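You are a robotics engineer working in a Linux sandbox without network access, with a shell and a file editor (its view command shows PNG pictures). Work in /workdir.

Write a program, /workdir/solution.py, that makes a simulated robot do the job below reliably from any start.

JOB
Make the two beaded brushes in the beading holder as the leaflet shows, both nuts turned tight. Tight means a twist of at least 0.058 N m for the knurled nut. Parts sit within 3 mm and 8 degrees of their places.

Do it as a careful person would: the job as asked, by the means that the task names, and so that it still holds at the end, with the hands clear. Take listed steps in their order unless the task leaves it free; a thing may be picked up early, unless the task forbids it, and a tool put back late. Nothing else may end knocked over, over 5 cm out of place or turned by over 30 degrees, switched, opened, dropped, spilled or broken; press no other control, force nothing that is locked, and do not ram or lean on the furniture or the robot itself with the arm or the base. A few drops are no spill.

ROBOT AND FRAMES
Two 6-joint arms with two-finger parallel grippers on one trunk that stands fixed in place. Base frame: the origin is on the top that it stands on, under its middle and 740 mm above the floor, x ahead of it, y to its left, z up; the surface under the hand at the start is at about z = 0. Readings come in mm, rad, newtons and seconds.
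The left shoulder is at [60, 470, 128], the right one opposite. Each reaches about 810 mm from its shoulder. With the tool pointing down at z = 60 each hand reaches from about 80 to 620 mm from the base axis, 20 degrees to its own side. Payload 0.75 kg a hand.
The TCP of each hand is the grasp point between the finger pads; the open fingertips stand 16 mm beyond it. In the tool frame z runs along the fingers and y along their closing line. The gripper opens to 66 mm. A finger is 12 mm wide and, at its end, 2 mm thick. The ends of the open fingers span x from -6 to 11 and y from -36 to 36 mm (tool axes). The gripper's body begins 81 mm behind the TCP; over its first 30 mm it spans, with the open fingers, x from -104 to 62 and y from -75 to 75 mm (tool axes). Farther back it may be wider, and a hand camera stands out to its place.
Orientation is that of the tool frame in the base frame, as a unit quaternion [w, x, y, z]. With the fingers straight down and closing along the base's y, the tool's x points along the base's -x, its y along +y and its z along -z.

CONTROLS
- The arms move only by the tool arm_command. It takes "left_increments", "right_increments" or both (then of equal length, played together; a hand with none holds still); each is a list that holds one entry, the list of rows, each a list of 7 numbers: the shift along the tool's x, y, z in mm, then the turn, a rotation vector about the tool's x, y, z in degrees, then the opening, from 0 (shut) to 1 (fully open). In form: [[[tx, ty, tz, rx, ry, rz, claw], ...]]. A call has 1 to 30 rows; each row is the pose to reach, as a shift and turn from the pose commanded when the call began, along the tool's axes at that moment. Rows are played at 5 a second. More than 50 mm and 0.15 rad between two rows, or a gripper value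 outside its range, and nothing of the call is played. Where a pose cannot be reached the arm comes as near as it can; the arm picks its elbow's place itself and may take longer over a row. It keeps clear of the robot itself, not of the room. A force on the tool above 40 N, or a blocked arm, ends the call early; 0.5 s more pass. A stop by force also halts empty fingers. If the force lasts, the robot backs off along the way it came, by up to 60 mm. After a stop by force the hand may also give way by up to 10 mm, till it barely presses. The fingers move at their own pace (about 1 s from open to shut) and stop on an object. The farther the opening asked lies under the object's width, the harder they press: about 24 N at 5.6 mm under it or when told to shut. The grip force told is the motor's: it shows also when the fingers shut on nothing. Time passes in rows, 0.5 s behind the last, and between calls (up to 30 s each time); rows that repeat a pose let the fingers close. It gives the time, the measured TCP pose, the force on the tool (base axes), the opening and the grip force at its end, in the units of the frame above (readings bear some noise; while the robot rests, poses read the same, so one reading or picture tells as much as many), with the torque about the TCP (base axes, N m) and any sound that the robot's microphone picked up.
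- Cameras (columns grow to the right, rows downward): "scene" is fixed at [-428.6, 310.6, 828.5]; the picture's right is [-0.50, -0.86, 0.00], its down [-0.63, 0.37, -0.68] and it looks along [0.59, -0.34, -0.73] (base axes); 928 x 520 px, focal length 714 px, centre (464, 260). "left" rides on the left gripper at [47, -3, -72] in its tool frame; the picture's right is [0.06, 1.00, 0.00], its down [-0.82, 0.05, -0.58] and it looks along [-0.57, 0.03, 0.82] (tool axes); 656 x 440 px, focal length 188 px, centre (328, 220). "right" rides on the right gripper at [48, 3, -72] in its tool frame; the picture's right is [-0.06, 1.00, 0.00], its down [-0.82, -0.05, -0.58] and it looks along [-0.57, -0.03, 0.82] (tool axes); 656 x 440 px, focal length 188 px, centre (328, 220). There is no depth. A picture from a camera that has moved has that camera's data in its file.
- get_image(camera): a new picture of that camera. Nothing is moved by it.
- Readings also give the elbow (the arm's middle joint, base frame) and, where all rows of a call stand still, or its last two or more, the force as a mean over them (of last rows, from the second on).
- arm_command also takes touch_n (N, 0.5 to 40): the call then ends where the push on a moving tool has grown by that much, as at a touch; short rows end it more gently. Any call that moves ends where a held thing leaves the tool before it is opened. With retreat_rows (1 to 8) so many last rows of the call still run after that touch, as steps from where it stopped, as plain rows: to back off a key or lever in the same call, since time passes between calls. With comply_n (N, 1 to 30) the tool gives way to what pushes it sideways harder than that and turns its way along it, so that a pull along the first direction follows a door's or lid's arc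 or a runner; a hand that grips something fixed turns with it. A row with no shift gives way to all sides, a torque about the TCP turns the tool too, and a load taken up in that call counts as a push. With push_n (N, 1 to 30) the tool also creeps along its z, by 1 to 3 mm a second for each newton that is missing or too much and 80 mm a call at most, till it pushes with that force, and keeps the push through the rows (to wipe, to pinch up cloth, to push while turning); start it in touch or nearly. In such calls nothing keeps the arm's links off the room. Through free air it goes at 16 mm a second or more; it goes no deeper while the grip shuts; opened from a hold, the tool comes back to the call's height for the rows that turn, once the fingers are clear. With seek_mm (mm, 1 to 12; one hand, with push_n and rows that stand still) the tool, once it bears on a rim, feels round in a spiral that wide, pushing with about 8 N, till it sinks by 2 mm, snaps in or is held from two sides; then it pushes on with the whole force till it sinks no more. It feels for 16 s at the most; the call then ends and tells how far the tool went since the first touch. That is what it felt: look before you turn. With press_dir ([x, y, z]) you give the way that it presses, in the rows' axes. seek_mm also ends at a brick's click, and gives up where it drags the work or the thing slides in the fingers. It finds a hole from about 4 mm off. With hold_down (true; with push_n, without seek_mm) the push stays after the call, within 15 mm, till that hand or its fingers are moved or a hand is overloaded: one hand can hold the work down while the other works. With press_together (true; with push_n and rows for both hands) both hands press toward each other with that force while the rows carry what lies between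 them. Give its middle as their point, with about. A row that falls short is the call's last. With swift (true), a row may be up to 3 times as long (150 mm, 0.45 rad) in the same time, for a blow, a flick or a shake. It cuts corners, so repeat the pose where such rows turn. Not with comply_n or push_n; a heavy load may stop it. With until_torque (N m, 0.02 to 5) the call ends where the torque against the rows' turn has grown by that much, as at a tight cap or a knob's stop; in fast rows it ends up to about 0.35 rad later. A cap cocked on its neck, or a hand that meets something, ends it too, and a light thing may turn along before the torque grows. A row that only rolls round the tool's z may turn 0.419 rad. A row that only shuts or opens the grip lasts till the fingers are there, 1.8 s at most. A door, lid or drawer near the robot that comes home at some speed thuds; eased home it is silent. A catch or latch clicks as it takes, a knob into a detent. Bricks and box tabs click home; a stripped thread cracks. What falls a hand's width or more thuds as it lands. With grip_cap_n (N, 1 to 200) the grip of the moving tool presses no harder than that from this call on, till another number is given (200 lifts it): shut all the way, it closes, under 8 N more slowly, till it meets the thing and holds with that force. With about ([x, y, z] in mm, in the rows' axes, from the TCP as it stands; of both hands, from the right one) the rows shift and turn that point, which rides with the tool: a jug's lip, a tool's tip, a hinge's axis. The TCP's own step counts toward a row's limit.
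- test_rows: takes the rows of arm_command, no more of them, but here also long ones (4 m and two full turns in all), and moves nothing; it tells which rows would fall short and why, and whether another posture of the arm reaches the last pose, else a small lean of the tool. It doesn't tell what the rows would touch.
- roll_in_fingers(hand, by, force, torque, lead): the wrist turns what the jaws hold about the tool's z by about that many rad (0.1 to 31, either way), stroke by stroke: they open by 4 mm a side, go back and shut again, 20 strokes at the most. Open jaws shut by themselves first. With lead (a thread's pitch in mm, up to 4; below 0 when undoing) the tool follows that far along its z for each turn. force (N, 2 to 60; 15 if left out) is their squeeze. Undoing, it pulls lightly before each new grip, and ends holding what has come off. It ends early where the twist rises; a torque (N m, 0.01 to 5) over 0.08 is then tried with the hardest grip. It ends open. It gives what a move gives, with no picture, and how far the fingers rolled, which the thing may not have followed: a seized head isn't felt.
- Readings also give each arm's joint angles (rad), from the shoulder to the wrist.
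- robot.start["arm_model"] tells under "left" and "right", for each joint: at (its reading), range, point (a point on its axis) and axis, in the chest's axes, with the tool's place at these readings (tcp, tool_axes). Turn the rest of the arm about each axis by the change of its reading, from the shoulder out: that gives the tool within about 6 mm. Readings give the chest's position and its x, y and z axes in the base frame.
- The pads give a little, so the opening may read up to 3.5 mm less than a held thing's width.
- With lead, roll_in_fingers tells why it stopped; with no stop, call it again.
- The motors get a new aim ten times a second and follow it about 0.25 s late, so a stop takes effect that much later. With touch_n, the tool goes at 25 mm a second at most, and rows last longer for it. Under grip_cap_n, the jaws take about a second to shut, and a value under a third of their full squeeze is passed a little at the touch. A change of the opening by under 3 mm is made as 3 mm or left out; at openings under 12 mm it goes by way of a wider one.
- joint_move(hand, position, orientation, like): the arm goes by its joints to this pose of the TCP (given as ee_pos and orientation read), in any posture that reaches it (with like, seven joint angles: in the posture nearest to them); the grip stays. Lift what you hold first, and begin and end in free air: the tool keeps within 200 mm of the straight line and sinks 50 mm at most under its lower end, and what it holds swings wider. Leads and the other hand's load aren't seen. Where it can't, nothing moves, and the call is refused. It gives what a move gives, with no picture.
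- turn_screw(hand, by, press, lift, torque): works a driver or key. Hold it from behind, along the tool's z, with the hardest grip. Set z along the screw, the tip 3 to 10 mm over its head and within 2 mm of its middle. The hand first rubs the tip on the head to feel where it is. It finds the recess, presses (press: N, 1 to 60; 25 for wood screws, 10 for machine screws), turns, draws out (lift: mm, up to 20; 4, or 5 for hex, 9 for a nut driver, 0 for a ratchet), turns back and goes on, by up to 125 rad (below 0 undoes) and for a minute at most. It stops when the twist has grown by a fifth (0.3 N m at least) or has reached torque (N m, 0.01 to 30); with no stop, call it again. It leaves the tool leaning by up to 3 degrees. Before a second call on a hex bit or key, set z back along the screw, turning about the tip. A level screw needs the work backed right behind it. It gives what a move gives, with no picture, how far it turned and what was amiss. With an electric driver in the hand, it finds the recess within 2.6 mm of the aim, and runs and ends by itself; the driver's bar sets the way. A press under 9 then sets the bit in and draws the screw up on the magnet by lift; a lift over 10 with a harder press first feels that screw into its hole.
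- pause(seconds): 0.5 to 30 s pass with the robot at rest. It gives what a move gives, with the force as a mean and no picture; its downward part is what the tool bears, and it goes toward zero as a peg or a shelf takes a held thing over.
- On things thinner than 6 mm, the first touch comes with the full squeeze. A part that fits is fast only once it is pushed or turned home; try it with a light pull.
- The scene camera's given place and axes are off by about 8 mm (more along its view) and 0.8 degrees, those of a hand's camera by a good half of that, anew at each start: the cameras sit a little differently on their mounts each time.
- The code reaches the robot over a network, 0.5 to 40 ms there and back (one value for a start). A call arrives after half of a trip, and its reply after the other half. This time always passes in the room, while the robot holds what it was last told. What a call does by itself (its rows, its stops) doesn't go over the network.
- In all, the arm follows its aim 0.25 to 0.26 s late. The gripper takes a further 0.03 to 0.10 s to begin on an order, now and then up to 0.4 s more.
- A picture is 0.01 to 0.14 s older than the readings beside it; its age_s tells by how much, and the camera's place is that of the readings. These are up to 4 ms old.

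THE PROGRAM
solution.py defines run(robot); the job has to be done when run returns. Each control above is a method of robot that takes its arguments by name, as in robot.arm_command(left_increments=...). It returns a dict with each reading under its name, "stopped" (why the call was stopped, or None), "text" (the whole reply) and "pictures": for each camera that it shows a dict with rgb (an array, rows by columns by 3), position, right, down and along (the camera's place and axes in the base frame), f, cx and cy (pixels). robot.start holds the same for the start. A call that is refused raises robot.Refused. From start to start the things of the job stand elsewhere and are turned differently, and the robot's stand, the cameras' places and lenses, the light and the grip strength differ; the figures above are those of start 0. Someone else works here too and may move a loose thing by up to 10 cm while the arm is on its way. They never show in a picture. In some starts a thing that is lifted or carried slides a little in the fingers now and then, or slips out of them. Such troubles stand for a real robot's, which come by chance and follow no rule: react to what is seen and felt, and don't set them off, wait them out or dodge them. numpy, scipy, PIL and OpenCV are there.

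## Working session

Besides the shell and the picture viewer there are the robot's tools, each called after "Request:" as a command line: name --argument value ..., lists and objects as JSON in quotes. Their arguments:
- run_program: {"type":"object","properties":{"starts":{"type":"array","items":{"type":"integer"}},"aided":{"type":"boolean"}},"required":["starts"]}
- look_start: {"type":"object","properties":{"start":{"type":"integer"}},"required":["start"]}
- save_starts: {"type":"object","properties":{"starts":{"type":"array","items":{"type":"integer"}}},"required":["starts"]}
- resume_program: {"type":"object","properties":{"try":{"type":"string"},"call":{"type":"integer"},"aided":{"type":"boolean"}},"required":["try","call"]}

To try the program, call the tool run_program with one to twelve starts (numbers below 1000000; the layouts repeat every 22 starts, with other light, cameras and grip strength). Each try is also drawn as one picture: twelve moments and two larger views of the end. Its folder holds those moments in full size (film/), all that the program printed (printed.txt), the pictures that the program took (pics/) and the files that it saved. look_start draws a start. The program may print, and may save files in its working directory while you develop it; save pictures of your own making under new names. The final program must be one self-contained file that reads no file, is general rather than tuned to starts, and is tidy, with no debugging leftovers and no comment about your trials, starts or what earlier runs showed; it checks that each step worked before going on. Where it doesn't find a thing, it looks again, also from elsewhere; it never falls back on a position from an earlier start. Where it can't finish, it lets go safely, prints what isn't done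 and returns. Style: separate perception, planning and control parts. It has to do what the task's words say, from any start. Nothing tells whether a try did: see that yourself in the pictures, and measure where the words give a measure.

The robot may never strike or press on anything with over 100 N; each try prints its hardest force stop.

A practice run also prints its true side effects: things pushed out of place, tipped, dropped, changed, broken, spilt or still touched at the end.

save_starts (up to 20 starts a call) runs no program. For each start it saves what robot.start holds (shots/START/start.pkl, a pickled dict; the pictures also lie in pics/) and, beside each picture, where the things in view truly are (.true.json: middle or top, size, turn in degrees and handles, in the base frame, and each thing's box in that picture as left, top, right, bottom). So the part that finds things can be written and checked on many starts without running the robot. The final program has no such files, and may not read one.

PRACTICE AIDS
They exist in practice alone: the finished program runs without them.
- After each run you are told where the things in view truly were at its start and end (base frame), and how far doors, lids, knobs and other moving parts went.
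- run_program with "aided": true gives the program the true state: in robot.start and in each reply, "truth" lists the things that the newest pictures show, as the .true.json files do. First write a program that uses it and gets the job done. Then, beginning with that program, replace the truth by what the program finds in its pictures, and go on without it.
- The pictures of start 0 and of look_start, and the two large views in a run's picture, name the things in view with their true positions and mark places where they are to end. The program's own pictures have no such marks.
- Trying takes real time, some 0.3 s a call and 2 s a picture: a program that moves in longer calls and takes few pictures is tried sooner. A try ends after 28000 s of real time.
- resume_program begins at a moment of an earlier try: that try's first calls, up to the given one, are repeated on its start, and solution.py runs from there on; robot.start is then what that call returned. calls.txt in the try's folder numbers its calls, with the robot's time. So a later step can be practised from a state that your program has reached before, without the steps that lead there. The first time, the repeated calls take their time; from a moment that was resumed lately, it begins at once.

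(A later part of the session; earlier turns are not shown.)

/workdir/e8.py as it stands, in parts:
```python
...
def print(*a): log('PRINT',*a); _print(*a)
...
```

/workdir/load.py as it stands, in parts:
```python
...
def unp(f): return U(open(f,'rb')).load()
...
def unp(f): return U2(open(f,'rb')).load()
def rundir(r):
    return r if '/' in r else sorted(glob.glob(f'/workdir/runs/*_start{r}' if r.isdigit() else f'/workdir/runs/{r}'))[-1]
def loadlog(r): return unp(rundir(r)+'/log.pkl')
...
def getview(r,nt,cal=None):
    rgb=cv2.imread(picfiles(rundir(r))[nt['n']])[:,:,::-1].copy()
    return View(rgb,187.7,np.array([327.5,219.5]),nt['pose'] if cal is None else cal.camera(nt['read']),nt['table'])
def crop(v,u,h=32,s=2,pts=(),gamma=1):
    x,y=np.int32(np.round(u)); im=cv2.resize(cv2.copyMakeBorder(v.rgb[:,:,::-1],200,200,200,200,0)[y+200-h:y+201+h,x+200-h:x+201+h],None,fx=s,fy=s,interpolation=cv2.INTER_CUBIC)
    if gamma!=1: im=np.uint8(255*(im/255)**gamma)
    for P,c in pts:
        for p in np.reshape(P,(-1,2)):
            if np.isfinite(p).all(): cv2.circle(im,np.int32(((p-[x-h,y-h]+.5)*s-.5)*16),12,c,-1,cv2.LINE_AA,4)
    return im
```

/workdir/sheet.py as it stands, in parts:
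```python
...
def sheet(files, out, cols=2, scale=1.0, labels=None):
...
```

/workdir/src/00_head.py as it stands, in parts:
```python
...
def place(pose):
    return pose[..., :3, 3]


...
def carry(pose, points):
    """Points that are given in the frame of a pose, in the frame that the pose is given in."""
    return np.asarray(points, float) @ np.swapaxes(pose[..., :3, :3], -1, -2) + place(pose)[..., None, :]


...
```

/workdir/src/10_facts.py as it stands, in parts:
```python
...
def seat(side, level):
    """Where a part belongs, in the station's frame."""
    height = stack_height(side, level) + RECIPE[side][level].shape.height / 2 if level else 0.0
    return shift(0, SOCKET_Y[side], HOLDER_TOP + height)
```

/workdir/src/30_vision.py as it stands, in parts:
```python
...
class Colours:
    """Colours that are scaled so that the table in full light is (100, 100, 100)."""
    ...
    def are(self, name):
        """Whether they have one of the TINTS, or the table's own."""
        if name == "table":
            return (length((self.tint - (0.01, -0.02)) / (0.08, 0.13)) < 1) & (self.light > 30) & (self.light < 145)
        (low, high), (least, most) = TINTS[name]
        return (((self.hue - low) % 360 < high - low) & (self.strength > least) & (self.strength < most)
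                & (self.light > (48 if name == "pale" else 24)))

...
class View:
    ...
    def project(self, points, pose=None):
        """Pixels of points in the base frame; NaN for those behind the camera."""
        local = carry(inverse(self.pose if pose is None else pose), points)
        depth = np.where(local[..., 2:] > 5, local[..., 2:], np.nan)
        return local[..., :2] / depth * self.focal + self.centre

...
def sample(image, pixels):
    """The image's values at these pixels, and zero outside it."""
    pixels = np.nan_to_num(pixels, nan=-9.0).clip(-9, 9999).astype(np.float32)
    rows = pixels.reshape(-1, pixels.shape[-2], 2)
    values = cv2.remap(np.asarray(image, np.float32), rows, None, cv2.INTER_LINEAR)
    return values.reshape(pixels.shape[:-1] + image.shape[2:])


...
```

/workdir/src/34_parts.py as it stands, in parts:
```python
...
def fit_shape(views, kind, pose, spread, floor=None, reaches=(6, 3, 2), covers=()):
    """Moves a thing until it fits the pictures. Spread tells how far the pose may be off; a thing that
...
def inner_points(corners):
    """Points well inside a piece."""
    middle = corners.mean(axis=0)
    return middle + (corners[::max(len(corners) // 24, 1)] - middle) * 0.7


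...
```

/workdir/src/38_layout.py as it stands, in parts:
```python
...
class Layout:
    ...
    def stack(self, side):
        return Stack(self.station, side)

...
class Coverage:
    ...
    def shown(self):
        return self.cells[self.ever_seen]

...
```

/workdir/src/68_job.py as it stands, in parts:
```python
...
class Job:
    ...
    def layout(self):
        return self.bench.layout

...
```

Request:
run_program --starts '[110,111,112,113,114,115,116,117]' --aided false

```text
start 110: the program ran to its end; ended at 472 s after 266 calls; force stops 0; side effects: none; picture: runs/027_start110/film.png
truly, at the start (base frame, mm): pink blush brush middle [172.0, -247.0, 26.0], turned -90.0 degrees; pink round bead middle [213.0, -39.0, 9.0], turned -92.0 degrees; gold disc bead middle [253.0, 192.0, 5.0], turned 103.0 degrees; white cube bead middle [64.0, -141.0, 8.0], turned 88.0 degrees; purple barrel bead middle [367.0, 172.0, 10.0], turned -59.0 degrees; brown contour brush middle [172.0, -323.0, 26.0], turned -90.0 degrees; teal cube bead middle [298.0, 176.0, 8.0], turned 51.0 degrees; yellow barrel bead middle [59.0, -75.0, 10.0], turned 78.0 degrees; blue round bead middle [288.0, 313.0, 9.0], turned -13.0 degrees; knurled nut middle [318.0, -396.0, 9.0], turned 157.0 degrees; knurled nut middle [233.0, -132.0, 9.0], turned 160.0 degrees; leaflet middle [402.0, -133.0, 133.0], turned -77.0 degrees; green cube bead middle [194.0, 171.0, 16.0], turned -90.0 degrees; red round bead middle [136.0, 225.0, 17.0], turned -90.0 degrees
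truly, at the end (base frame, mm): pink blush brush middle [166.0, -7.0, 76.0], turned -92.0 degrees; pink round bead middle [47.0, 170.0, 9.0], turned -93.0 degrees; gold disc bead middle [253.0, 192.0, 5.0], turned 103.0 degrees; white cube bead middle [64.0, -141.0, 8.0], turned 88.0 degrees; purple barrel bead middle [367.0, 172.0, 10.0], turned -59.0 degrees; brown contour brush middle [165.0, -92.0, 76.0], turned -95.0 degrees; teal cube bead middle [298.0, 176.0, 8.0], turned 51.0 degrees; yellow barrel bead middle [59.0, -75.0, 10.0], turned 78.0 degrees; blue round bead middle [288.0, 313.0, 9.0], turned -13.0 degrees; knurled nut middle [318.0, -396.0, 9.0], turned 157.0 degrees; knurled nut middle [233.0, -132.0, 9.0], turned 160.0 degrees; red round bead middle [136.0, 225.0, 17.0], turned -90.0 degrees; green cube bead middle [194.0, 171.0, 16.0], turned -90.0 degrees; leaflet middle [402.0, -133.0, 133.0], turned -77.0 degrees
Giving up: no brown contour brush can be found.
Not done: brown contour brush (right); pink round bead (left); teal cube bead (right); gold disc bead (left); yellow barrel bead (right); white cube bead (left); silver disc bead (right); purple barrel bead (left); blue round bead (right); knurled nut (left); knurled nut (right).
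calls 266 clock 472 real 387

start 111: the program ran to its end; ended at 927 s after 566 calls; force stops 0; side effects: none; picture: runs/027_start111/film.png
truly, at the start (base frame, mm): pink blush brush middle [172.0, -147.0, 26.0], turned -90.0 degrees; pink round bead middle [175.0, 233.0, 17.0], turned -97.0 degrees; gold disc bead middle [265.0, 196.0, 5.0], turned -107.0 degrees; white cube bead middle [269.0, -4.0, 8.0], turned -121.0 degrees; brown contour brush middle [172.0, -223.0, 26.0], turned -90.0 degrees; teal cube bead middle [219.0, 532.0, 8.0], turned 111.0 degrees; yellow barrel bead middle [391.0, 358.0, 10.0], turned 19.0 degrees; silver disc bead middle [256.0, 333.0, 5.0], turned -38.0 degrees; blue round bead middle [174.0, 310.0, 17.0], turned -180.0 degrees; knurled nut middle [114.0, -296.0, 9.0], turned 174.0 degrees; knurled nut middle [233.0, -315.0, 9.0], turned 74.0 degrees; notebook middle [625.0, -520.0, 7.0], turned -95.0 degrees; green cube bead middle [194.0, 271.0, 16.0], turned -90.0 degrees; red round bead middle [136.0, 325.0, 17.0], turned -90.0 degrees; leaflet middle [459.0, 71.0, 133.0], turned -83.0 degrees
truly, at the end (base frame, mm): pink blush brush middle [165.0, 92.0, 76.0], turned 90.0 degrees; pink round bead middle [164.0, 92.0, 81.0], turned -105.0 degrees; gold disc bead middle [165.0, 92.0, 95.0], turned -131.0 degrees; white cube bead middle [165.0, 92.0, 108.0], turned -86.0 degrees; purple barrel bead middle [165.0, 92.0, 126.0], turned -150.0 degrees; brown contour brush middle [165.0, 8.0, 76.0], turned 92.0 degrees; teal cube bead middle [165.0, 9.0, 80.0], turned -1.0 degrees; yellow barrel bead middle [165.0, 8.0, 98.0], turned -41.0 degrees; silver disc bead middle [165.0, 8.0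, 113.0], turned -87.0 degrees; blue round bead middle [165.0, 9.0, 127.0], turned 144.0 degrees; knurled nut middle [165.0, 92.0, 144.0], turned 165.0 degrees; knurled nut middle [165.0, 8.0, 144.0], turned -23.0 degrees; green cube bead middle [194.0, 271.0, 16.0], turned -90.0 degrees; notebook middle [625.0, -520.0, 7.0], turned -95.0 degrees; leaflet middle [459.0, 71.0, 133.0], turned -83.0 degrees
Both brushes are made.
calls 566 clock 927 real 961

start 112: the program ran to its end; ended at 877 s after 559 calls; force stops 0; side effects: none; picture: runs/027_start112/film.png
truly, at the start (base frame, mm): pink blush brush middle [172.0, -147.0, 26.0], turned -90.0 degrees; pink round bead middle [207.0, 358.0, 17.0], turned -30.0 degrees; gold disc bead middle [258.0, 140.0, 5.0], turned 162.0 degrees; white cube bead middle [241.0, 91.0, 8.0], turned 66.0 degrees; purple barrel bead middle [335.0, 469.0, 10.0], turned 84.0 degrees; brown contour brush middle [172.0, -223.0, 26.0], turned -90.0 degrees; teal cube bead middle [271.0, 318.0, 8.0], turned 7.0 degrees; yellow barrel bead middle [-31.0, 279.0, 10.0], turned -23.0 degrees; silver disc bead middle [74.0, 148.0, 5.0], turned 92.0 degrees; blue round bead middle [94.0, 48.0, 9.0], turned 72.0 degrees; knurled nut middle [25.0, -269.0, 9.0], turned -133.0 degrees; knurled nut middle [32.0, -160.0, 9.0], turned 70.0 degrees; notebook middle [625.0, -520.0, 7.0], turned -95.0 degrees; green cube bead middle [194.0, 271.0, 16.0], turned -90.0 degrees; red round bead middle [136.0, 325.0, 17.0], turned -90.0 degrees; leaflet middle [468.0, 42.0, 133.0], turned -103.0 degrees
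truly, at the end (base frame, mm): pink blush brush middle [165.0, 92.0, 76.0], turned 93.0 degrees; pink round bead middle [165.0, 92.0, 81.0], turned -59.0 degrees; gold disc bead middle [165.0, 92.0, 95.0], turned 133.0 degrees; white cube bead middle [165.0, 92.0, 108.0], turned 87.0 degrees; purple barrel bead middle [166.0, 92.0, 126.0], turned 9.0 degrees; brown contour brush middle [165.0, 8.0, 76.0], turned 91.0 degrees; teal cube bead middle [165.0, 9.0, 80.0], turned 0.0 degrees; yellow barrel bead middle [165.0, 9.0, 98.0], turned 30.0 degrees; silver disc bead middle [165.0, 8.0, 113.0], turned 131.0 degrees; blue round bead middle [165.0, 8.0, 127.0], turned 115.0 degrees; knurled nut middle [165.0, 92.0, 144.0], turned -8.0 degrees; knurled nut middle [165.0, 8.0, 144.0], turned 168.0 degrees; red round bead middle [136.0, 325.0, 17.0], turned -90.0 degrees; green cube bead middle [194.0, 271.0, 16.0], turned -90.0 degrees; notebook middle [625.0, -520.0, 7.0], turned -95.0 degrees
The brown contour brush has slid in the fingers.
Both brushes are made.
calls 559 clock 877 real 914

start 113: the program ran to its end; ended at 616 s after 355 calls; force stops 0; side effects: none; picture: runs/027_start113/film.png
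truly, at the start (base frame, mm): pink blush brush middle [172.0, -247.0, 26.0], turned -90.0 degrees; pink round bead middle [243.0, -12.0, 9.0], turned -48.0 degrees; gold disc bead middle [272.0, 61.0, 5.0], turned -136.0 degrees; white cube bead middle [4.0, 280.0, 8.0], turned 30.0 degrees; purple barrel bead middle [79.0, 334.0, 8.0], turned -43.0 degrees; brown contour brush middle [172.0, -323.0, 26.0], turned -90.0 degrees; teal cube bead middle [250.0, 121.0, 8.0], turned -90.0 degrees; yellow barrel bead middle [52.0, -72.0, 10.0], turned -165.0 degrees; silver disc bead middle [36.0, 331.0, 5.0], turned -29.0 degrees; blue round bead middle [345.0, 345.0, 9.0], turned -26.0 degrees; knurled nut middle [270.0, -82.0, 9.0], turned -70.0 degrees; knurled nut middle [27.0, -124.0, 9.0], turned 66.0 degrees; notebook middle [625.0, -620.0, 7.0], turned -95.0 degrees; red round bead middle [136.0, 225.0, 17.0], turned -90.0 degrees; green cube bead middle [194.0, 171.0, 16.0], turned -90.0 degrees; leaflet middle [451.0, -92.0, 133.0], turned -79.0 degrees
truly, at the end (base frame, mm): pink blush brush middle [165.0, -8.0, 76.0], turned 92.0 degrees; gold disc bead middle [165.0, -8.0, 95.0], turned -153.0 degrees; white cube bead middle [165.0, -9.0, 108.0], turned 91.0 degrees; purple barrel bead middle [79.0, 334.0, 8.0], turned -43.0 degrees; brown contour brush middle [165.0, -92.0, 76.0], turned -90.0 degrees; teal cube bead middle [165.0, -92.0, 80.0], turned -89.0 degrees; yellow barrel bead middle [165.0, -92.0, 98.0], turned -178.0 degrees; silver disc bead middle [36.0, 331.0, 5.0], turned -29.0 degrees; blue round bead middle [345.0, 345.0, 9.0], turned -26.0 degrees; knurled nut middle [270.0, -82.0, 9.0], turned -70.0 degrees; knurled nut middle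 [27.0, -124.0, 9.0], turned 66.0 degrees; red round bead middle [136.0, 225.0, 17.0], turned -90.0 degrees; green cube bead middle [194.0, 171.0, 16.0], turned -90.0 degrees; leaflet middle [451.0, -92.0, 133.0], turned -79.0 degrees; notebook middle [625.0, -620.0, 7.0], turned -95.0 degrees
Giving up: no silver disc bead can be found.
Not done: silver disc bead (right); purple barrel bead (left); blue round bead (right); knurled nut (left); knurled nut (right).
calls 355 clock 616 real 513

start 114: the program ran to its end; ended at 1179 s after 762 calls; force stops 0; side effects: none; picture: runs/027_start114/film.png
truly, at the start (base frame, mm): pink blush brush middle [172.0, -247.0, 26.0], turned -90.0 degrees; pink round bead middle [283.0, 10.0, 9.0], turned -121.0 degrees; gold disc bead middle [91.0, 50.0, 5.0], turned 17.0 degrees; white cube bead middle [52.0, 95.0, 8.0], turned 8.0 degrees; purple barrel bead middle [183.0, 460.0, 10.0], turned -50.0 degrees; brown contour brush middle [172.0, -323.0, 26.0], turned -90.0 degrees; teal cube bead middle [77.0, 339.0, 8.0], turned 15.0 degrees; yellow barrel bead middle [357.0, 323.0, 10.0], turned -167.0 degrees; silver disc bead middle [89.0, -165.0, 5.0], turned -179.0 degrees; blue round bead middle [283.0, 228.0, 9.0], turned 132.0 degrees; knurled nut middle [38.0, -128.0, 9.0], turned -166.0 degrees; knurled nut middle [297.0, -231.0, 9.0], turned 19.0 degrees; notebook middle [625.0, -620.0, 7.0], turned -95.0 degrees; red round bead middle [136.0, 225.0, 17.0], turned -90.0 degrees; green cube bead middle [194.0, 171.0, 16.0], turned -90.0 degrees
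truly, at the end (base frame, mm): pink blush brush middle [165.0, -9.0, 76.0], turned 93.0 degrees; pink round bead middle [165.0, -8.0, 81.0], turned -135.0 degrees; gold disc bead middle [166.0, -8.0, 95.0], turned 24.0 degrees; white cube bead middle [166.0, -8.0, 108.0], turned -5.0 degrees; purple barrel bead middle [166.0, -9.0, 126.0], turned -49.0 degrees; brown contour brush middle [164.0, -93.0, 76.0], turned -88.0 degrees; teal cube bead middle [164.0, -92.0, 80.0], turned -180.0 degrees; silver disc bead middle [164.0, -93.0, 113.0], turned -174.0 degrees; blue round bead middle [164.0, -93.0, 127.0], turned 88.0 degrees; knurled nut middle [165.0, -9.0, 144.0], turned 158.0 degrees; knurled nut middle [164.0, -93.0, 144.0], turned 131.0 degrees; red round bead middle [136.0, 225.0, 17.0], turned -90.0 degrees; green cube bead middle [194.0, 171.0, 16.0], turned -90.0 degrees; notebook middle [625.0, -620.0, 7.0], turned -95.0 degrees
Trouble with the knurled nut: the knurled nut doesn't go in as it is held.
Both brushes are made.
calls 762 clock 1179 real 1206

start 115: the program ran to its end; ended at 898 s after 574 calls; force stops 0; side effects: none; picture: runs/027_start115/film.png
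truly, at the start (base frame, mm): pink blush brush middle [172.0, -247.0, 26.0], turned -90.0 degrees; pink round bead middle [-8.0, 266.0, 9.0], turned 164.0 degrees; gold disc bead middle [162.0, 100.0, 13.0], turned 118.0 degrees; white cube bead middle [240.0, 147.0, 8.0], turned 103.0 degrees; purple barrel bead middle [225.0, 386.0, 10.0], turned -53.0 degrees; brown contour brush middle [172.0, -323.0, 26.0], turned -90.0 degrees; teal cube bead middle [6.0, 195.0, 8.0], turned 165.0 degrees; yellow barrel bead middle [232.0, -137.0, 10.0], turned -133.0 degrees; silver disc bead middle [37.0, 326.0, 5.0], turned -135.0 degrees; blue round bead middle [287.0, 125.0, 9.0], turned 100.0 degrees; knurled nut middle [267.0, -64.0, 9.0], turned -83.0 degrees; knurled nut middle [50.0, -111.0, 9.0], turned 56.0 degrees; leaflet middle [422.0, -174.0, 133.0], turned -96.0 degrees; green cube bead middle [194.0, 171.0, 16.0], turned -90.0 degrees; red round bead middle [136.0, 225.0, 17.0], turned -90.0 degrees
truly, at the end (base frame, mm): pink blush brush middle [165.0, -8.0, 76.0], turned 90.0 degrees; gold disc bead middle [165.0, -8.0, 95.0], turned 121.0 degrees; white cube bead middle [165.0, -8.0, 108.0], turned -89.0 degrees; brown contour brush middle [165.0, -92.0, 76.0], turned -90.0 degrees; teal cube bead middle [164.0, -92.0, 80.0], turned -91.0 degrees; yellow barrel bead middle [164.0, -93.0, 98.0], turned -126.0 degrees; silver disc bead middle [164.0, -93.0, 113.0], turned 8.0 degrees; blue round bead middle [164.0, -93.0, 127.0], turned 80.0 degrees; knurled nut middle [165.0, -92.0, 144.0], turned 166.0 degrees; knurled nut middle [165.0, -8.0, 144.0], turned -71.0 degrees; red round bead middle [136.0, 225.0, 17.0], turned -90.0 degrees; leaflet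 middle [422.0, -174.0, 133.0], turned -96.0 degrees; green cube bead middle [194.0, 171.0, 16.0], turned -90.0 degrees; notebook middle [625.0, -620.0, 7.0], turned -95.0 degrees
The pink blush brush has slid in the fingers.
Both brushes are made.
calls 574 clock 898 real 941

start 116: the program ran to its end; ended at 975 s after 654 calls; force stops 0; side effects: none; picture: runs/027_start116/film.png
truly, at the start (base frame, mm): pink blush brush middle [172.0, -247.0, 26.0], turned -90.0 degrees; pink round bead middle [156.0, 269.0, 17.0], turned -125.0 degrees; gold disc bead middle [256.0, 318.0, 5.0], turned -45.0 degrees; white cube bead middle [29.0, 266.0, 8.0], turned 153.0 degrees; purple barrel bead middle [152.0, 328.0, 18.0], turned 62.0 degrees; brown contour brush middle [172.0, -323.0, 26.0], turned -90.0 degrees; teal cube bead middle [280.0, 147.0, 8.0], turned 118.0 degrees; yellow barrel bead middle [243.0, 24.0, 10.0], turned 90.0 degrees; silver disc bead middle [55.0, 127.0, 5.0], turned -42.0 degrees; blue round bead middle [20.0, 327.0, 9.0], turned 111.0 degrees; knurled nut middle [339.0, -374.0, 9.0], turned 94.0 degrees; knurled nut middle [243.0, -75.0, 9.0], turned 33.0 degrees; notebook middle [625.0, -620.0, 7.0], turned -95.0 degrees; magnifying glass middle [665.0, 500.0, 9.0], turned -70.0 degrees; red round bead middle [136.0, 225.0, 17.0], turned -90.0 degrees; green cube bead middle [194.0, 171.0, 16.0], turned -90.0 degrees
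truly, at the end (base frame, mm): pink blush brush middle [166.0, -7.0, 76.0], turned 93.0 degrees; pink round bead middle [166.0, -7.0, 81.0], turned -148.0 degrees; gold disc bead middle [166.0, -7.0, 95.0], turned -84.0 degrees; white cube bead middle [166.0, -8.0, 108.0], turned 175.0 degrees; purple barrel bead middle [166.0, -7.0, 126.0], turned 50.0 degrees; brown contour brush middle [165.0, -91.0, 76.0], turned -91.0 degrees; teal cube bead middle [165.0, -91.0, 80.0], turned 0.0 degrees; silver disc bead middle [165.0, -91.0, 113.0], turned 161.0 degrees; blue round bead middle [165.0, -91.0, 127.0], turned -86.0 degrees; knurled nut middle [166.0, -7.0, 144.0], turned 142.0 degrees; knurled nut middle [165.0, -91.0, 144.0], turned -111.0 degrees; red round bead middle [136.0, 225.0, 17.0], turned -90.0 degrees; green cube bead middle [194.0, 171.0, 16.0], turned -90.0 degrees; notebook middle [625.0, -620.0, 7.0], turned -95.0 degrees
The silver disc bead has slid in the fingers.
Both brushes are made.
calls 654 clock 975 real 1039

start 117: the program ran to its end; ended at 1250 s after 784 calls; force stops 1, the hardest at 40 N; side effects: none; picture: runs/027_start117/film.png
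truly, at the start (base frame, mm): pink blush brush middle [172.0, -247.0, 26.0], turned -90.0 degrees; pink round bead middle [242.0, 39.0, 9.0], turned -38.0 degrees; gold disc bead middle [252.0, 205.0, 5.0], turned -177.0 degrees; white cube bead middle [327.0, 204.0, 8.0], turned 122.0 degrees; purple barrel bead middle [302.0, 357.0, 10.0], turned 157.0 degrees; brown contour brush middle [172.0, -323.0, 26.0], turned -90.0 degrees; teal cube bead middle [331.0, 154.0, 8.0], turned -145.0 degrees; yellow barrel bead middle [260.0, -38.0, 10.0], turned -44.0 degrees; silver disc bead middle [103.0, 94.0, 10.0], turned 73.0 degrees; blue round bead middle [246.0, 97.0, 9.0], turned 121.0 degrees; knurled nut middle [65.0, -222.0, 9.0], turned -176.0 degrees; knurled nut middle [72.0, -146.0, 9.0], turned 148.0 degrees; leaflet middle [450.0, -111.0, 133.0], turned -70.0 degrees; green cube bead middle [194.0, 171.0, 16.0], turned -90.0 degrees; red round bead middle [136.0, 225.0, 17.0], turned -90.0 degrees
truly, at the end (base frame, mm): pink blush brush middle [166.0, -8.0, 76.0], turned 92.0 degrees; pink round bead middle [165.0, -7.0, 81.0], turned -50.0 degrees; gold disc bead middle [165.0, -8.0, 95.0], turned 152.0 degrees; white cube bead middle [165.0, -8.0, 108.0], turned 89.0 degrees; purple barrel bead middle [165.0, -7.0, 126.0], turned 96.0 degrees; brown contour brush middle [165.0, -93.0, 76.0], turned -93.0 degrees; teal cube bead middle [164.0, -93.0, 80.0], turned 86.0 degrees; yellow barrel bead middle [164.0, -93.0, 98.0], turned -41.0 degrees; silver disc bead middle [164.0, -93.0, 113.0], turned 68.0 degrees; blue round bead middle [164.0, -93.0, 127.0], turned 107.0 degrees; knurled nut middle [165.0, -93.0, 144.0], turned 7.0 degrees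; knurled nut middle [166.0, -8.0, 144.0], turned 180.0 degrees; red round bead middle [136.0, 225.0, 17.0], turned -90.0 degrees; green cube bead middle [194.0, 171.0, 16.0], turned -90.0 degrees; notebook middle [625.0, -620.0, 7.0], turned -95.0 degrees
Trouble with the silver disc bead: the silver disc bead lies badly in the fingers.
Both brushes are made.
calls 784 clock 1250 real 1268
```

```bash
cd /workdir && grep -v "search\|TEXT" runs/027_start110/log.txt | cut -c1-230 | head -70
```

```text
[45 71s] stock [('brown contour brush', [170.0, -324.0, 27.0], 0.71), ('pink blush brush', [169.0, -248.0, 26.0], 0.67), ('pink round bead', [218.0, -40.0, 9.0], 1.1), ('red round bead', [139.0, 224.0, 17.0], 1.11), ('green cube b
[49 83s] inspect pink round bead [218. -40.   9.] -> pink round bead [217.6 -39.4   9. ] q 1.04 no truth
[49 83s] == pink round bead left cost 53 None take [217.7 -39.4  20. ] yaw 180 slant 22 put [ 48.4 168.6  20. ] yaw 180 slant 22
[54 99s] again pink round bead [217.1 -39.    9. ] o 0.69 b 1.00 no truth [-0.4  0.4  0.   0.   0.  -0. ]
[59 104s] grip 0.0 19.5
[60 104s] held None w 19.5 blind: no truth
[62 105s] held [ 1.  -0.3 -4.3 -0.2  4.9  0.1] w 19.5 blind: no truth
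[64 109s] held [-0.5  0.1 -1.8 -0.3  8.   0.1] w 19.5 blind: no truth
[74 129s] inspect knurled nut [140. -60.  76.] -> None
[74 129s] CHECKPOINT prep call 74
[74 129s] CHECKPOINT left0 call 74
[76 132s] inspect pink blush brush [ 169. -248.   26.] -> pink blush brush [ 169.6 -247.9   26.2] q 0.79 no truth
[76 132s] == pink blush brush right cost 23 left take [ 200.4 -250.5   31.6] yaw 13 slant 38 put [163.8 -11.2  98.4] yaw 24 slant 62
[78 136s] again pink blush brush [ 169.  -247.5   26.6] o 0.67 b 0.00 no truth [-0.5  0.4 -0.6  0.2  0.   0. ]
[83 140s] grip 0.0 2.8
[84 140s] held [-0.5  0.3 -1.9 -0.4 -0.8 -0.4] w 2.8 blind: no truth
[86 142s] held [-0.5  0.4 -2.1 -0.8 -0.9 -0.5] w 2.8 blind: no truth
[89 149s] held None w 2.8 blind: no truth
[96 157s] PROBE pink blush brush True [-0.1  0.  19.8] 1.9
[100 162s] mounted left 0 False no truth
[103 169s] mounted left 0 True no truth
[103 169s] CHECKPOINT right0 call 103
[106 175s] inspect brown contour brush [ 170. -324.   27.] -> brown contour brush [ 169.5 -324.    26. ] q 0.61 no truth
[106 175s] == brown contour brush right cost 10 right take [ 200.2 -324.3   32.1] yaw 1 slant 28 put [163.7 -92.8  98.4] yaw 0 slant 62
[108 177s] again brown contour brush [ 169.4 -324.1   25.7] o 0.62 b 0.00 no truth [ 0.2 -0.2 -0.1 -0.5 -0.   0. ]
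[114 182s] grip 0.0 2.2
[115 182s] held [-0.  -0.  -0.4 -0.6  0.7 -0.5] w 2.2 blind: no truth
[117 184s] held [-0.1  0.  -0.9 -0.   0.1 -0.4] w 2.2 blind: no truth
[120 190s] held [ 0.3 -0.   1.7  0.9  1.8  0.2] w 2.2 blind: no truth
[122 194s] PROBE brown contour brush True [-0.7 -0.6 22.7] 3.2
[126 199s] mounted right 0 False no truth
[128 204s] mounted right 0 False no truth
[130 206s] mounted right 0 False no truth
[265 469s] PRINT Giving up: no brown contour brush can be found.
[266 472s] PRINT Not done: brown contour brush (right); pink round bead (left); teal cube bead (right); gold disc bead (left); yellow barrel bead (right); white cube bead (left); silver disc bead (right); purple barrel bead (left)
```

```bash
cd /workdir && grep -v "search\|TEXT" runs/027_start113/log.txt | cut -c1-330 | awk 'NR<4 || /silver/ || /CHECKPOINT right3/' | head -40; grep -n "STOPPED" -B12 -A8 runs/027_start117/log.txt | cut -c1-220
```

```text
[45 69s] stock [('brown contour brush', [167.0, -323.0, 26.0], 0.74), ('pink blush brush', [167.0, -247.0, 26.0], 0.68), ('pink round bead', [245.0, -11.0, 9.0], 1.15), ('red round bead', [138.0, 225.0, 17.0], 0.97), ('green cube bead', [196.0, 171.0, 16.0], 0.91), ('teal cube bead', [253.0, 122.0, 8.0], 0.66), ('gold disc bead'
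[50 86s] inspect white cube bead [-14.  74.   8.] -> None
[50 86s] CHECKPOINT prep call 50
[216 321s] CHECKPOINT right3 call 216
[223 341s] inspect silver disc bead [ 38. 331.   5.] -> None
[273 439s] inspect silver disc bead [  46. -131.   12.] -> None
[283 467s] inspect silver disc bead [ 38. 333.  12.] -> None
[354 614s] PRINT Giving up: no silver disc bead can be found.
[355 616s] PRINT Not done: silver disc bead (right); purple barrel bead (left); blue round bead (right); knurled nut (left); knurled nut (right).
1-[45 72s] stock [('brown contour brush', [169.0, -322.0, 26.0], 0.62), ('pink blush brush', [168.0, -246.0, 26.0], 0.67), ('pink round bead', [243.0, 41.0, 9.0], 1.02), ('red round bead', [136.0, 226.0, 17.0], 1.12), ('
2-[45 72s] search False [168. -49.   0.] 0.45
3-[49 88s] inspect white cube bead [147.  -8.  75.] -> None
4-[49 88s] search False [168. -49.   0.] 0.45
5-[54 102s] inspect white cube bead [302.  52.   8.] -> None
6-[54 102s] search False [168. -49.   0.] 0.46
7:[56 109s] STOPPED arm_command stopped in row 11 (right hand): the force on the tool passed its limit at 40 N (the readings are from after the stop); the commanded pose is now the measured one
8-[63 125s] inspect knurled nut [ 450. -208.    9.] -> None
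9-[63 125s] search False [168. -49.   0.] 0.52
10-[68 135s] inspect knurled nut [ 486. -280.    9.] -> None
11-[68 135s] search False [168. -49.   0.] 0.52
12-[73 145s] inspect knurled nut [ 492. -262.    9.] -> None
13-[73 145s] search False [168. -49.   0.] 0.53
14-[76 153s] inspect pink round bead [244.  40.  11.] -> pink round bead [243.1  40.3   9. ] q 1.16 no truth
15-[76 153s] search False [168. -49.   0.] 0.53
--
164-[452 728s] mounted left 5 True no truth
165-[468 747s] grip 0.0 15.6
166-[469 752s]   roll 5.5 wrist 2.8 twist 0.07
167-[476 761s] grip 0.0 15.6
168-[477 766s]   roll 5.5 wrist 2.8 twist 0.01
169-[482 773s] grip 0.0 15.6
170-[483 781s]   roll 5.5 wrist 2.8 twist -0.0
171-[487 787s] grip 0.0 15.6
172-[488 792s]   roll 5.5 wrist 2.79 twist 0.02
173-[496 802s] grip 0.0 15.6
174-[497 810s]   roll 5.5 wrist 2.79 twist 0.04
175-[505 819s] grip 0.0 16.2
176:[506 824s] STOPPED arm_command stopped in row 23 (right hand): the torque grew by the amount asked; the commanded pose is now the measured one
177-[515 833s] grip 0.0 15.6
178-[519 836s] twists True 0.008 [0.02, -0.0, 0.03, -0.01, 0.0, 0.15, 0.16, 0.22] 12
179-[523 839s] along False []
180-[529 852s] cube 2 skew -16.6 []
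181-[537 864s] grip 0.0 16.8
182-[542 867s] twists True 0.008 [0.08, 0.05, 0.01, 0.21, 0.19] 5
183-[543 869s]   roll -0.31 wrist -1.35 twist -0.1
184-[547 871s] along False []
--
198-[581 928s] mounted right 5 True no truth
199-[596 947s] grip 0.0 16.5
200-[597 952s]   roll 5.5 wrist 2.8 twist 0.03
201-[602 959s] grip 0.0 15.6
202-[603 965s]   roll 5.5 wrist 2.8 twist -0.02
203-[609 972s] grip 0.0 15.9
204-[610 978s]   roll 5.5 wrist 2.79 twist 0.04
205-[615 984s] grip 0.0 15.6
206-[616 990s]   roll 5.5 wrist 2.8 twist 0.0
207-[620 996s] grip 0.0 15.6
208-[621 1001s]   roll 5.5 wrist 2.8 twist 0.01
209-[627 1009s] grip 0.0 15.6
210:[628 1016s] STOPPED arm_command stopped in row 23 (right hand): the torque grew by the amount asked; the commanded pose is now the measured one
211-[634 1023s] grip 0.0 16.5
212-[641 1028s] twists True 0.027 [0.04, 0.06, 0.0, 0.06, 0.09, 0.14, 0.12, 0.17] 15
213-[645 1030s] along False []
214-[651 1048s] cube 2 skew -25.6 []
215-[651 1048s] == cube turning right -4 11 ('right', 0, '[161.3 -90.6  92.5] yaw -3 slant 50', '[161.4 -92.4  92.5] yaw 12 slant 50')
216-[659 1060s] grip 0.0 16.8
217-[660 1064s]   roll -2.0 wrist -0.94 twist -0.02
218-[664 1066s] along False []
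```

```bash
cd /workdir && cat src/35_stack.py src/36_stock.py load.py t9.py
```

```text
# ======================================================================================================
# PERCEPTION: what stands in the holder
# ======================================================================================================

CUBE_YAWS = np.arange(-45, 45, 2) * DEG


@dataclass
class Stack:
    """The brush and the parts on it, at one side of a station."""
    station: np.ndarray
    side: str

    def seat(self, level):
        return self.station @ seat(self.side, level)

    def shown(self, level):
        """What shows of a thing at its seat: of a brush its collar, and of a bead no bore."""
        kind, piece = RECIPE[self.side][level], 0 if level else 2
        return Kind(kind.name, replace(kind.shape, pieces=(kind.shape.pieces[piece],), mouths=()), (kind.tints[piece],))

    def has(self, view, level):
        """Whether a picture shows this level's part. Silver and white may look dark or glaring, but they
        hide the golden things and the wood beneath them."""
        kind = self.shown(level)
        pose = fit_shape([view], kind, self.seat(level), (1, 1, 1, 0.003, 0.003, 0.2)).pose
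        colours = Colours(sample(view.colour, view.project(carry(pose, inner_points(kind.shape.corners)))))
        if kind.tint == "pale":
            return np.mean(colours.are("golden") | colours.backdrop | colours.black) < 0.3
        return np.mean(colours.are(kind.tint)) > 0.4

    def offset(self, view, level, cover):
        """How far a picture shows this level's part from its seat; a held thing's corners cover some of it."""
        match = fit_shape([view], self.shown(level), self.seat(level), (2, 2, 0.3, 0.003, 0.003, 0.2), covers=[cover])
        offset = place(match.pose) - place(self.seat(level))
        return offset * (match.outline > 0.4 and length(offset) < 3.5)

    def comes_along(self, before, after):
        """Whether the beads have moved with the camera from one picture to the next, rather than stayed."""
        foot = place(self.seat(0))
        facing = on_table(*foot[:2], heading(before.eye - foot), foot[Z])
        points = carry(facing, grid(9, (-4, -2, 0, 2, 4), np.arange(0, stack_height(self.side, NUT_LEVEL) - 6, 1.5)))
        colours = sample(before.colour, before.project(points))
        moved, stayed = (contrast(colours, sample(after.colour, view.project(points))).mean() for view in (before, after))
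        return moved < stayed

    def cube_support(self, view):
        """For each of CUBE_YAWS, how well a picture's edges bear out the cube's outline, at the place and
        the size that suit it best. The parts above hide some of it."""
        level, support = CUBE_LEVELS[self.side], np.zeros(len(CUBE_YAWS))
        covers = [carry(self.seat(upper), 1.12 * self.shown(upper).shape.corners) for upper in range(level + 1, NUT_LEVEL + 1)]
        middle, steps = view.project([place(self.seat(level))]), np.arange(-6, 6.1, 0.75)
        moves, sizes = grid(steps, steps)[:, None], np.linspace(0.92, 1.08, 5)[:, None, None, None]
        for k, pose in enumerate(self.seat(level) @ turn(Z, CUBE_YAWS)):
            for _, _, pixels, normals in outline(view, self.shown(level), pose, covers):
                pixels = middle + sizes * (pixels - middle) + moves
                edges = contrast(sample(view.colour, pixels - normals), sample(view.colour, pixels + normals))
                support[k] = np.mean(edges / (edges + 30), axis=-1).max()
        return support

    def cube_skew(self, views):
        """How far the cube is turned from square with the holder, anticlockwise from above; None where
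        the pictures leave that open."""
        support = ndimage.gaussian_filter1d(sum(map(self.cube_support, views)), 1.2, mode="wrap")
        if not support.max() > 1.15 * support.min():
            return None
        weights = np.maximum(support - 0.98 * support.max(), 0)
        return np.angle(weights @ np.exp(4j * CUBE_YAWS)) / 4
# ======================================================================================================
# PERCEPTION: the stock of loose things
# ======================================================================================================

@dataclass(eq=False)
class Thing:
    """A loose thing: what it seems to be, where, how well it fitted and from how far that was seen."""
    kind: Kind
    pose: np.ndarray
    quality: float
    distance: float
    inspected: bool = False

    @property
    def middle(self):
        return carry(self.pose, [-15 * UP * (self.kind.shape is BRUSH)])[0]

    @property
    def mark(self):
        """The place at which its first tint shows."""
        return carry(self.pose, [BRISTLES_MIDDLE * UP * (self.kind.shape is BRUSH)])[0]

    @property
    def solids(self):
        return solids_of(self.kind, self.pose)


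def solids_of(kind, pose):
    """A loose thing as an obstacle."""
    shape = kind.shape
    if shape is BRUSH:
        return [Solid(kind.name, pose @ shift(z=-HEAD_LENGTH / 2), (8, 13.5, HEAD_LENGTH / 2)),
                Solid(kind.name, pose @ shift(z=COLLAR_TOP / 2), (13.5, 13.5, COLLAR_TOP / 2), True),
                Solid("rod", pose @ shift(z=ROD_TIP / 2), (2, 2, ROD_TIP / 2), True)]
    return [Solid(kind.name, pose, (shape.width / 2, shape.width / 2, shape.height / 2), shape is not CUBE)]


def in_sight(eyes, spots, solids, margin=0.0):
    """Whether the lines from eyes to spots pass all solids by a margin."""
    eyes, spots = np.broadcast_arrays(eyes, spots)
    points = spots[..., None, :] + (eyes - spots)[..., None, :] * np.linspace(0, 1, 18)[:, None] ** 1.5
    return distances(solids, points).min(axis=(-1, -2)) > margin


def in_work_area(station, spots, margin=0.0):
    local, (low, high) = carry(inverse(station), np.atleast_2d(spots))[:, :2], np.transpose([WORK_X, WORK_Y])
    return np.all((local > low + margin) & (local < high - margin), axis=1)


@dataclass
class Sighting:
    """A patch of a tint that has the size of a part and lies on the table or the wood."""
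    view: View
    tint: str
    spot: np.ndarray
    floor: float

    @property
    def distance(self):
        return length(self.spot - self.view.eye)


def sightings(view, station, solids, tints=tuple(sorted({kind.tint for kind in KINDS.values()}))):
    """The sightings in a picture, less those that lie on or behind any of the solids."""
    for tint in tints:
        mask = cv2.morphologyEx(view.colours.are(tint).astype(np.uint8), cv2.MORPH_OPEN, np.ones((3, 3), np.uint8))
        count, labels, boxes, middles = cv2.connectedComponentsWithStats(mask)
        for label in range(1, count):
            ray = view.rays(middles[label])
            if ray[Z] > -0.4 or not view.shows(middles[label], 6):
                continue
            floor = next((z for z in map(top_of, WOODWORK) if floor_under(station, view.at_height(middles[label], z + 9)) == z), 0.0)
            spot, square_on = view.at_height(middles[label], floor + 9), ray @ axis_of(view.pose, Z)
            scale = length(spot - view.eye) / view.focal * square_on
            left, top, width, height, area = boxes[label]
            if not 40 < area * scale ** 2 * square_on < 1700 or max(width, height) * scale * square_on > 70:
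                continue
            pad = int(9 / scale) + 3
            window = np.s_[max(top - pad, 0):top + height + pad, max(left - pad, 0):left + width + pad]
            away = ndimage.distance_transform_edt(labels[window] != label)
            surround = view.colours.backdrop[window][(away > pad / 2) & (away <= pad)]
            foot = view.at_height(middles[label], floor + 3)
            if surround.sum() > 0.4 * len(surround) and in_work_area(station, spot) and in_sight(view.eye, foot, solids, 2.0):
                yield Sighting(view, tint, spot, floor)


def spot_of(view, tint, spot, station, solids):
    """The place of the sighting of a tint that is nearest to a spot, and whether there is one near by."""
    near = [each.spot for each in sightings(view, station, solids, [tint]) if length(each.spot - spot) < 28]
    return min(near, key=lambda each: length(each - spot), default=spot), bool(near)


@dataclass
class Stock:
    """The loose things as they were last seen, and the tints and places at which a close look found none."""
    things: list = field(default_factory=list)
    refuted: list = field(default_factory=list)
    RANGE = 420.0

    def of_kind(self, kind):
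        """Inspected things come first, then those that fitted best."""
        found = [thing for thing in self.things if thing.kind is kind]
        return sorted(found, key=lambda thing: (not thing.inspected, -thing.quality))

    def mistakable_for(self, kind):
        return [thing for thing in self.things if thing.kind.tint == kind.tint and not thing.inspected]

    def at(self, pose):
        return next((thing for thing in self.things if thing.pose is pose), None)

    def forget(self, thing):
        self.things = [each for each in self.things if each is not thing]

    def enter(self, thing):
        """Adds a thing in the place of any that it overlaps."""
        self.things = [each for each in self.things if distances(thing.solids, each.middle).min() > 3] + [thing]

    def explaining(self, sighting):
        """The thing that a sighting belongs to, if any."""
        line = sighting.spot + unit(sighting.view.eye - sighting.spot) * np.arange(-6, 30, 6)[:, None]
        return next((thing for thing in self.things if distances(thing.solids, line).min() < 4
                     and (sighting.tint in thing.kind.tints or thing.inspected or thing.kind.shape is BRUSH)), None)

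    def update(self, views, station, solids):
        """Enters what the pictures show newly, or from much nearer than before."""
        seen = [each for view in views for each in sightings(view, station, solids) if each.distance < self.RANGE]
        brushes = {kind.tint: kind for kind in KINDS.values() if kind.shape is BRUSH}
        seen.sort(key=lambda each: (each.tint not in brushes, each.distance))
        refuted = 2 * self.refuted
        for sighting in seen:
            known = self.explaining(sighting)
            if known and (known.inspected or known.distance < 1.5 * sighting.distance):
                continue
            if sum(tint == sighting.tint and length(spot - sighting.spot) < 12 for tint, spot in refuted) > 1:
                continue
            alike = [each.view for each in seen if each.tint == sighting.tint and length(each.spot - sighting.spot) < 12]
            alike = list({id(view): view for view in [sighting.view] + alike}.values())[:2]
            match = identify(alike, sighting.tint, sighting.spot, station)
            if match:
                self.enter(Thing(match.kind, match.pose, match.score, sighting.distance))
            else:
                refuted.append((sighting.tint, sighting.spot))


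def identify(views, tint, spot, station):
    """The match of whatever of this tint lies at a place; None if nothing fits."""
    floor = floor_under(station, spot)
    for kind in KINDS.values():
        if kind.tint == tint and kind.shape is BRUSH:
            match = identify_brush(views, kind, spot, floor, station @ CRADLES)
            if match.outline > 0.3:
                return match
    if tint == "brown":
        return None
    match = identify_part(views, tint, spot, floor)
    return match if match.outline > 0.3 and match.score > 0.25 and tint_share(views, match.kind, match.pose) > 0.15 else None
"""dev: exec the sources into one namespace"""
import glob, sys, types, pickle, json
m=types.ModuleType('sol'); sys.modules['sol']=m
for f in sorted(glob.glob('/workdir/src/*.py')): exec(compile(open(f).read(),f,'exec'),m.__dict__)
globals().update({k:v for k,v in m.__dict__.items() if not k.startswith('__')})
from sheet import sheet
np.set_printoptions(precision=2,suppress=True,linewidth=190)
class U(pickle.Unpickler):
    def find_class(s,mod,name):
        if mod.split('.')[0] not in('numpy','builtins','collections','scipy','copyreg') and name in m.__dict__: return m.__dict__[name]
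        return super().find_class(mod,name)
def unp(f): return U(open(f,'rb')).load()
def truth0(s):
    th={}
    for f in glob.glob(f'/workdir/shots/{s}/pics/*.true.json'):
        for t in json.load(open(f))['things']: th[t['name'],tuple(t['centre'])]=t
    return list(th.values())
class U2(pickle.Unpickler):
    def persistent_load(s,p): return None if p[0]=='robot' else KINDS[p[1]] if p[0]=='kind' else m.__dict__[p[1]]
def unp(f): return U2(open(f,'rb')).load()
def rundir(r):
    return r if '/' in r else sorted(glob.glob(f'/workdir/runs/*_start{r}' if r.isdigit() else f'/workdir/runs/{r}'))[-1]
def loadlog(r): return unp(rundir(r)+'/log.pkl')
import functools
@functools.cache
def picfiles(d):
    calls,notes=unp(d+'/log.pkl'); files=sorted((f for f in glob.glob(d+'/pics/*.png') if not f.split('/')[-1].startswith('000')),key=lambda f:int(f.split('/')[-1].split('_')[0]))
    hand=[f for f in files if 'scene' not in f]; V=[n for n in notes if n['kind']=='view']
    return {n['n']:f for n,f in zip(V[::-1],hand[::-1])} if len(hand)>=len(V) else {n['n']:f for n,f in zip(V,hand)}
def getview(r,nt,cal=None):
    rgb=cv2.imread(picfiles(rundir(r))[nt['n']])[:,:,::-1].copy()
    return View(rgb,187.7,np.array([327.5,219.5]),nt['pose'] if cal is None else cal.camera(nt['read']),nt['table'])
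def crop(v,u,h=32,s=2,pts=(),gamma=1):
    x,y=np.int32(np.round(u)); im=cv2.resize(cv2.copyMakeBorder(v.rgb[:,:,::-1],200,200,200,200,0)[y+200-h:y+201+h,x+200-h:x+201+h],None,fx=s,fy=s,interpolation=cv2.INTER_CUBIC)
    if gamma!=1: im=np.uint8(255*(im/255)**gamma)
    for P,c in pts:
        for p in np.reshape(P,(-1,2)):
            if np.isfinite(p).all(): cv2.circle(im,np.int32(((p-[x-h,y-h]+.5)*s-.5)*16),12,c,-1,cv2.LINE_AA,4)
    return im
from load import *
r=sys.argv[1]; calls,notes=loadlog(r); want=list(map(int,sys.argv[2:]))
V=[n for n in notes if n['kind']=='view']
print([n['n'] for n in V])
ims=[]
for n in V:
    if n['n'] in want or (want[0]<0 and n['n'] in [x['n'] for x in V[want[0]:]]):
        v=getview(r,n); ims.append(v.rgb[:,:,::-1].copy()); cv2.putText(ims[-1],str(n['n']),(10,30),0,1,(255,255,255),2)
sheet(ims,'v/a.png',3 if len(ims)>4 else 2)
```

```bash
cd /workdir && cat > t50.py <<'E'
from load import *
# crops of 'mounted' checks
r=sys.argv[1]; calls,notes=loadlog(r); job,_=unp(rundir(r)+'/ck_prep.pkl')
V={n['n']:n for n in notes if n['kind']=='view'}
ims=[]
for n in notes:
    if n['kind']=='mounted':
        v=getview(r,V[max(k for k in V if k<=n['n'])]); s=job.layout.stack(n['side']); k=s.shown(n['level'])
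        mt=fit_shape([v],k,s.seat(n['level']),(1,1,1,.003,.003,.2)); P=v.project(carry(mt.pose,inner_points(k.shape.corners)))
        c=Colours(sample(v.colour,P))
        print(n['n'],n['side'],n['level'],n['result'],k.tint,round(mt.outline,2),{t:round(float(np.mean(c.are(t))),2) for t in ('golden','pale','brown','pink')},np.median(sample(v.colour,P),0))
        ims+= [crop(v,v.project([place(s.seat(n['level']))])[0],45,3),crop(v,v.project([place(s.seat(n['level']))])[0],45,3,[(P,(0,255,0))])]
sheet(ims[:12],'v/a.png',4)
E
python t50.py 027_start110; cat src/30_vision.py
```

```text
100 left 0 False pale 0.0 {'golden': 0.0, 'pale': 0.0, 'brown': 0.0, 'pink': 0.0} [0. 0. 0.]
103 left 0 True pale 0.69 {'golden': 0.0, 'pale': 1.0, 'brown': 0.0, 'pink': 0.0} [101.31  86.43  93.45]
126 right 0 False golden 0.0 {'golden': 0.0, 'pale': 0.0, 'brown': 0.0, 'pink': 0.0} [0. 0. 0.]
128 right 0 False golden 0.58 {'golden': 0.25, 'pale': 0.29, 'brown': 0.0, 'pink': 0.0} [181.82 164.18 131.41]
130 right 0 False golden 0.6 {'golden': 0.36, 'pale': 0.5, 'brown': 0.0, 'pink': 0.0} [185.45 167.08 151.62]
# ======================================================================================================
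# PERCEPTION: pictures
# ======================================================================================================

def picture_pose(picture):
    """The camera's pose as the picture tells it: x to the right, y down, z along the view."""
    pose = shift(*picture["position"])
    pose[:3, :3] = Rotation.from_matrix(np.stack([picture[k] for k in ("right", "down", "along")], 1)).as_matrix()
    return pose


def chroma(rgb):
    """The logarithms of red and of blue over green; shade leaves them nearly as they are."""
    logs = np.log(rgb + 8.0)
    return logs[..., ::2] - logs[..., 1:2]


class Colours:
    """Colours that are scaled so that the table in full light is (100, 100, 100)."""

    def __init__(self, values):
        self.values, self.tint, self.light = values, chroma(values), values.mean(axis=-1)
        self.hue, self.strength = heading(self.tint) / DEG, length(self.tint)

    def are(self, name):
        """Whether they have one of the TINTS, or the table's own."""
        if name == "table":
            return (length((self.tint - (0.01, -0.02)) / (0.08, 0.13)) < 1) & (self.light > 30) & (self.light < 145)
        (low, high), (least, most) = TINTS[name]
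        return (((self.hue - low) % 360 < high - low) & (self.strength > least) & (self.strength < most)
                & (self.light > (48 if name == "pale" else 24)))

    @cached_property
    def backdrop(self):
        return self.are("table") | self.are("wood")

    @cached_property
    def black(self):
        """The robot's own colour."""
        return (self.light < 24) | ((self.light < 38) & ~self.backdrop & (self.strength < 0.27))


def table_colour(rgb, seed=None):
    """The colour of the table, which is the greenest of the large areas, in this camera's cast."""
    pixels = cv2.blur(rgb, (3, 3))[::3, ::3].reshape(-1, 3).astype(np.float32)
    pixels = pixels[pixels.mean(axis=1) > 60]
    tints = chroma(pixels)
    if seed is None:
        low, high = np.percentile(tints[:, 0], (2, 8))
        seed = np.median(pixels[(tints[:, 0] >= low) & (tints[:, 0] <= high)], axis=0)
    for _ in range(4):
        near = length((tints - chroma(seed)) / (0.05, 0.09)) < 1
        if near.sum() > 600:
            seed = np.median(pixels[near], axis=0)
    return seed


@dataclass
class View:
    """A picture with its camera. Colours are judged against the table's."""
    rgb: np.ndarray
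    focal: float
    centre: np.ndarray
    pose: np.ndarray
    table: np.ndarray

    @classmethod
    def of(cls, picture, pose, table=None):
        centre = np.array([picture["cx"], picture["cy"]]) - 0.5
        return cls(picture["rgb"], picture["f"], centre, pose, table_colour(picture["rgb"], table))

    @cached_property
    def colour(self):
        return cv2.GaussianBlur(self.rgb.astype(np.float32), (0, 0), 0.6) * np.float32(100 / self.table)

    @cached_property
    def colours(self):
        return Colours(cv2.GaussianBlur(self.colour, (0, 0), 0.7))

    @property
    def eye(self):
        return place(self.pose)

    def seen_from(self, frame):
        """The same picture with its camera's pose given in another frame."""
        view = copy(self)
        view.pose = inverse(frame) @ self.pose
        return view

    def project(self, points, pose=None):
        """Pixels of points in the base frame; NaN for those behind the camera."""
        local = carry(inverse(self.pose if pose is None else pose), points)
        depth = np.where(local[..., 2:] > 5, local[..., 2:], np.nan)
        return local[..., :2] / depth * self.focal + self.centre

    def rays(self, pixels):
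        flat = (np.asarray(pixels) - self.centre) / self.focal
        return unit(np.concatenate([flat, np.ones_like(flat[..., :1])], axis=-1) @ self.pose[:3, :3].T)

    def at_height(self, pixels, z):
        """Where the pixels' rays meet a level plane."""
        rays = self.rays(pixels)
        return self.eye + rays * ((z - self.eye[Z]) / rays[..., Z])[..., None]

    def shows(self, pixels, border=0):
        return np.all((pixels >= border) & (pixels <= np.array(self.rgb.shape[1::-1]) - 1 - border), axis=-1)


def sample(image, pixels):
    """The image's values at these pixels, and zero outside it."""
    pixels = np.nan_to_num(pixels, nan=-9.0).clip(-9, 9999).astype(np.float32)
    rows = pixels.reshape(-1, pixels.shape[-2], 2)
    values = cv2.remap(np.asarray(image, np.float32), rows, None, cv2.INTER_LINEAR)
    return values.reshape(pixels.shape[:-1] + image.shape[2:])


EDGE_STEP = 0.5


def profiles(view, pixels, normals, reach):
    """Colours along lines across an outline: the offsets, and for each offset the colour a little
    inside it, just inside it, just outside it and a little outside it."""
    offsets = np.arange(-reach - 2, reach + 2.01, EDGE_STEP)
    colours = sample(view.colour, pixels[:, None] + offsets[:, None] * normals[:, None])
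    return offsets[4:-4], (colours[:, :-8], colours[:, 3:-5], colours[:, 5:-3], colours[:, 8:])


def best_edges(offsets, strength, allowed, least):
    """On each line, the offset of the strongest allowed edge, nearer ones being preferred, or NaN."""
    before, here, after = strength[:, :-2], strength[:, 1:-1], strength[:, 2:]
    peaks = allowed[:, 1:-1] & (here >= before) & (here >= after) & (here > least)
    best = np.argmax(peaks * here * np.exp(-0.5 * (offsets[1:-1] / offsets[-1]) ** 2), axis=1)
    pick = np.arange(len(best)), best
    bend = np.minimum(before[pick] - 2 * here[pick] + after[pick], -1e-6)
    return np.where(peaks[pick], offsets[1:-1][best] + 0.5 * EDGE_STEP * (before[pick] - after[pick]) / bend, np.nan)


def robust_fit(residuals, values, prior, scale, rounds=4):
    """Values near zero (prior: their inverse covariance) that make most residuals small.
    Gives them, the residuals, and the normal equations of the residuals alone."""
    for _ in range(rounds):
        errors, jacobian = map(np.nan_to_num, slopes(residuals, values))
        weighted = jacobian.T / (scale ** 2 + errors ** 2)
        information, pull = weighted @ jacobian, weighted @ (jacobian @ values - errors)
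        values = np.linalg.solve(information + prior, pull)
    return values, residuals(values[None])[0], (information, pull)
```

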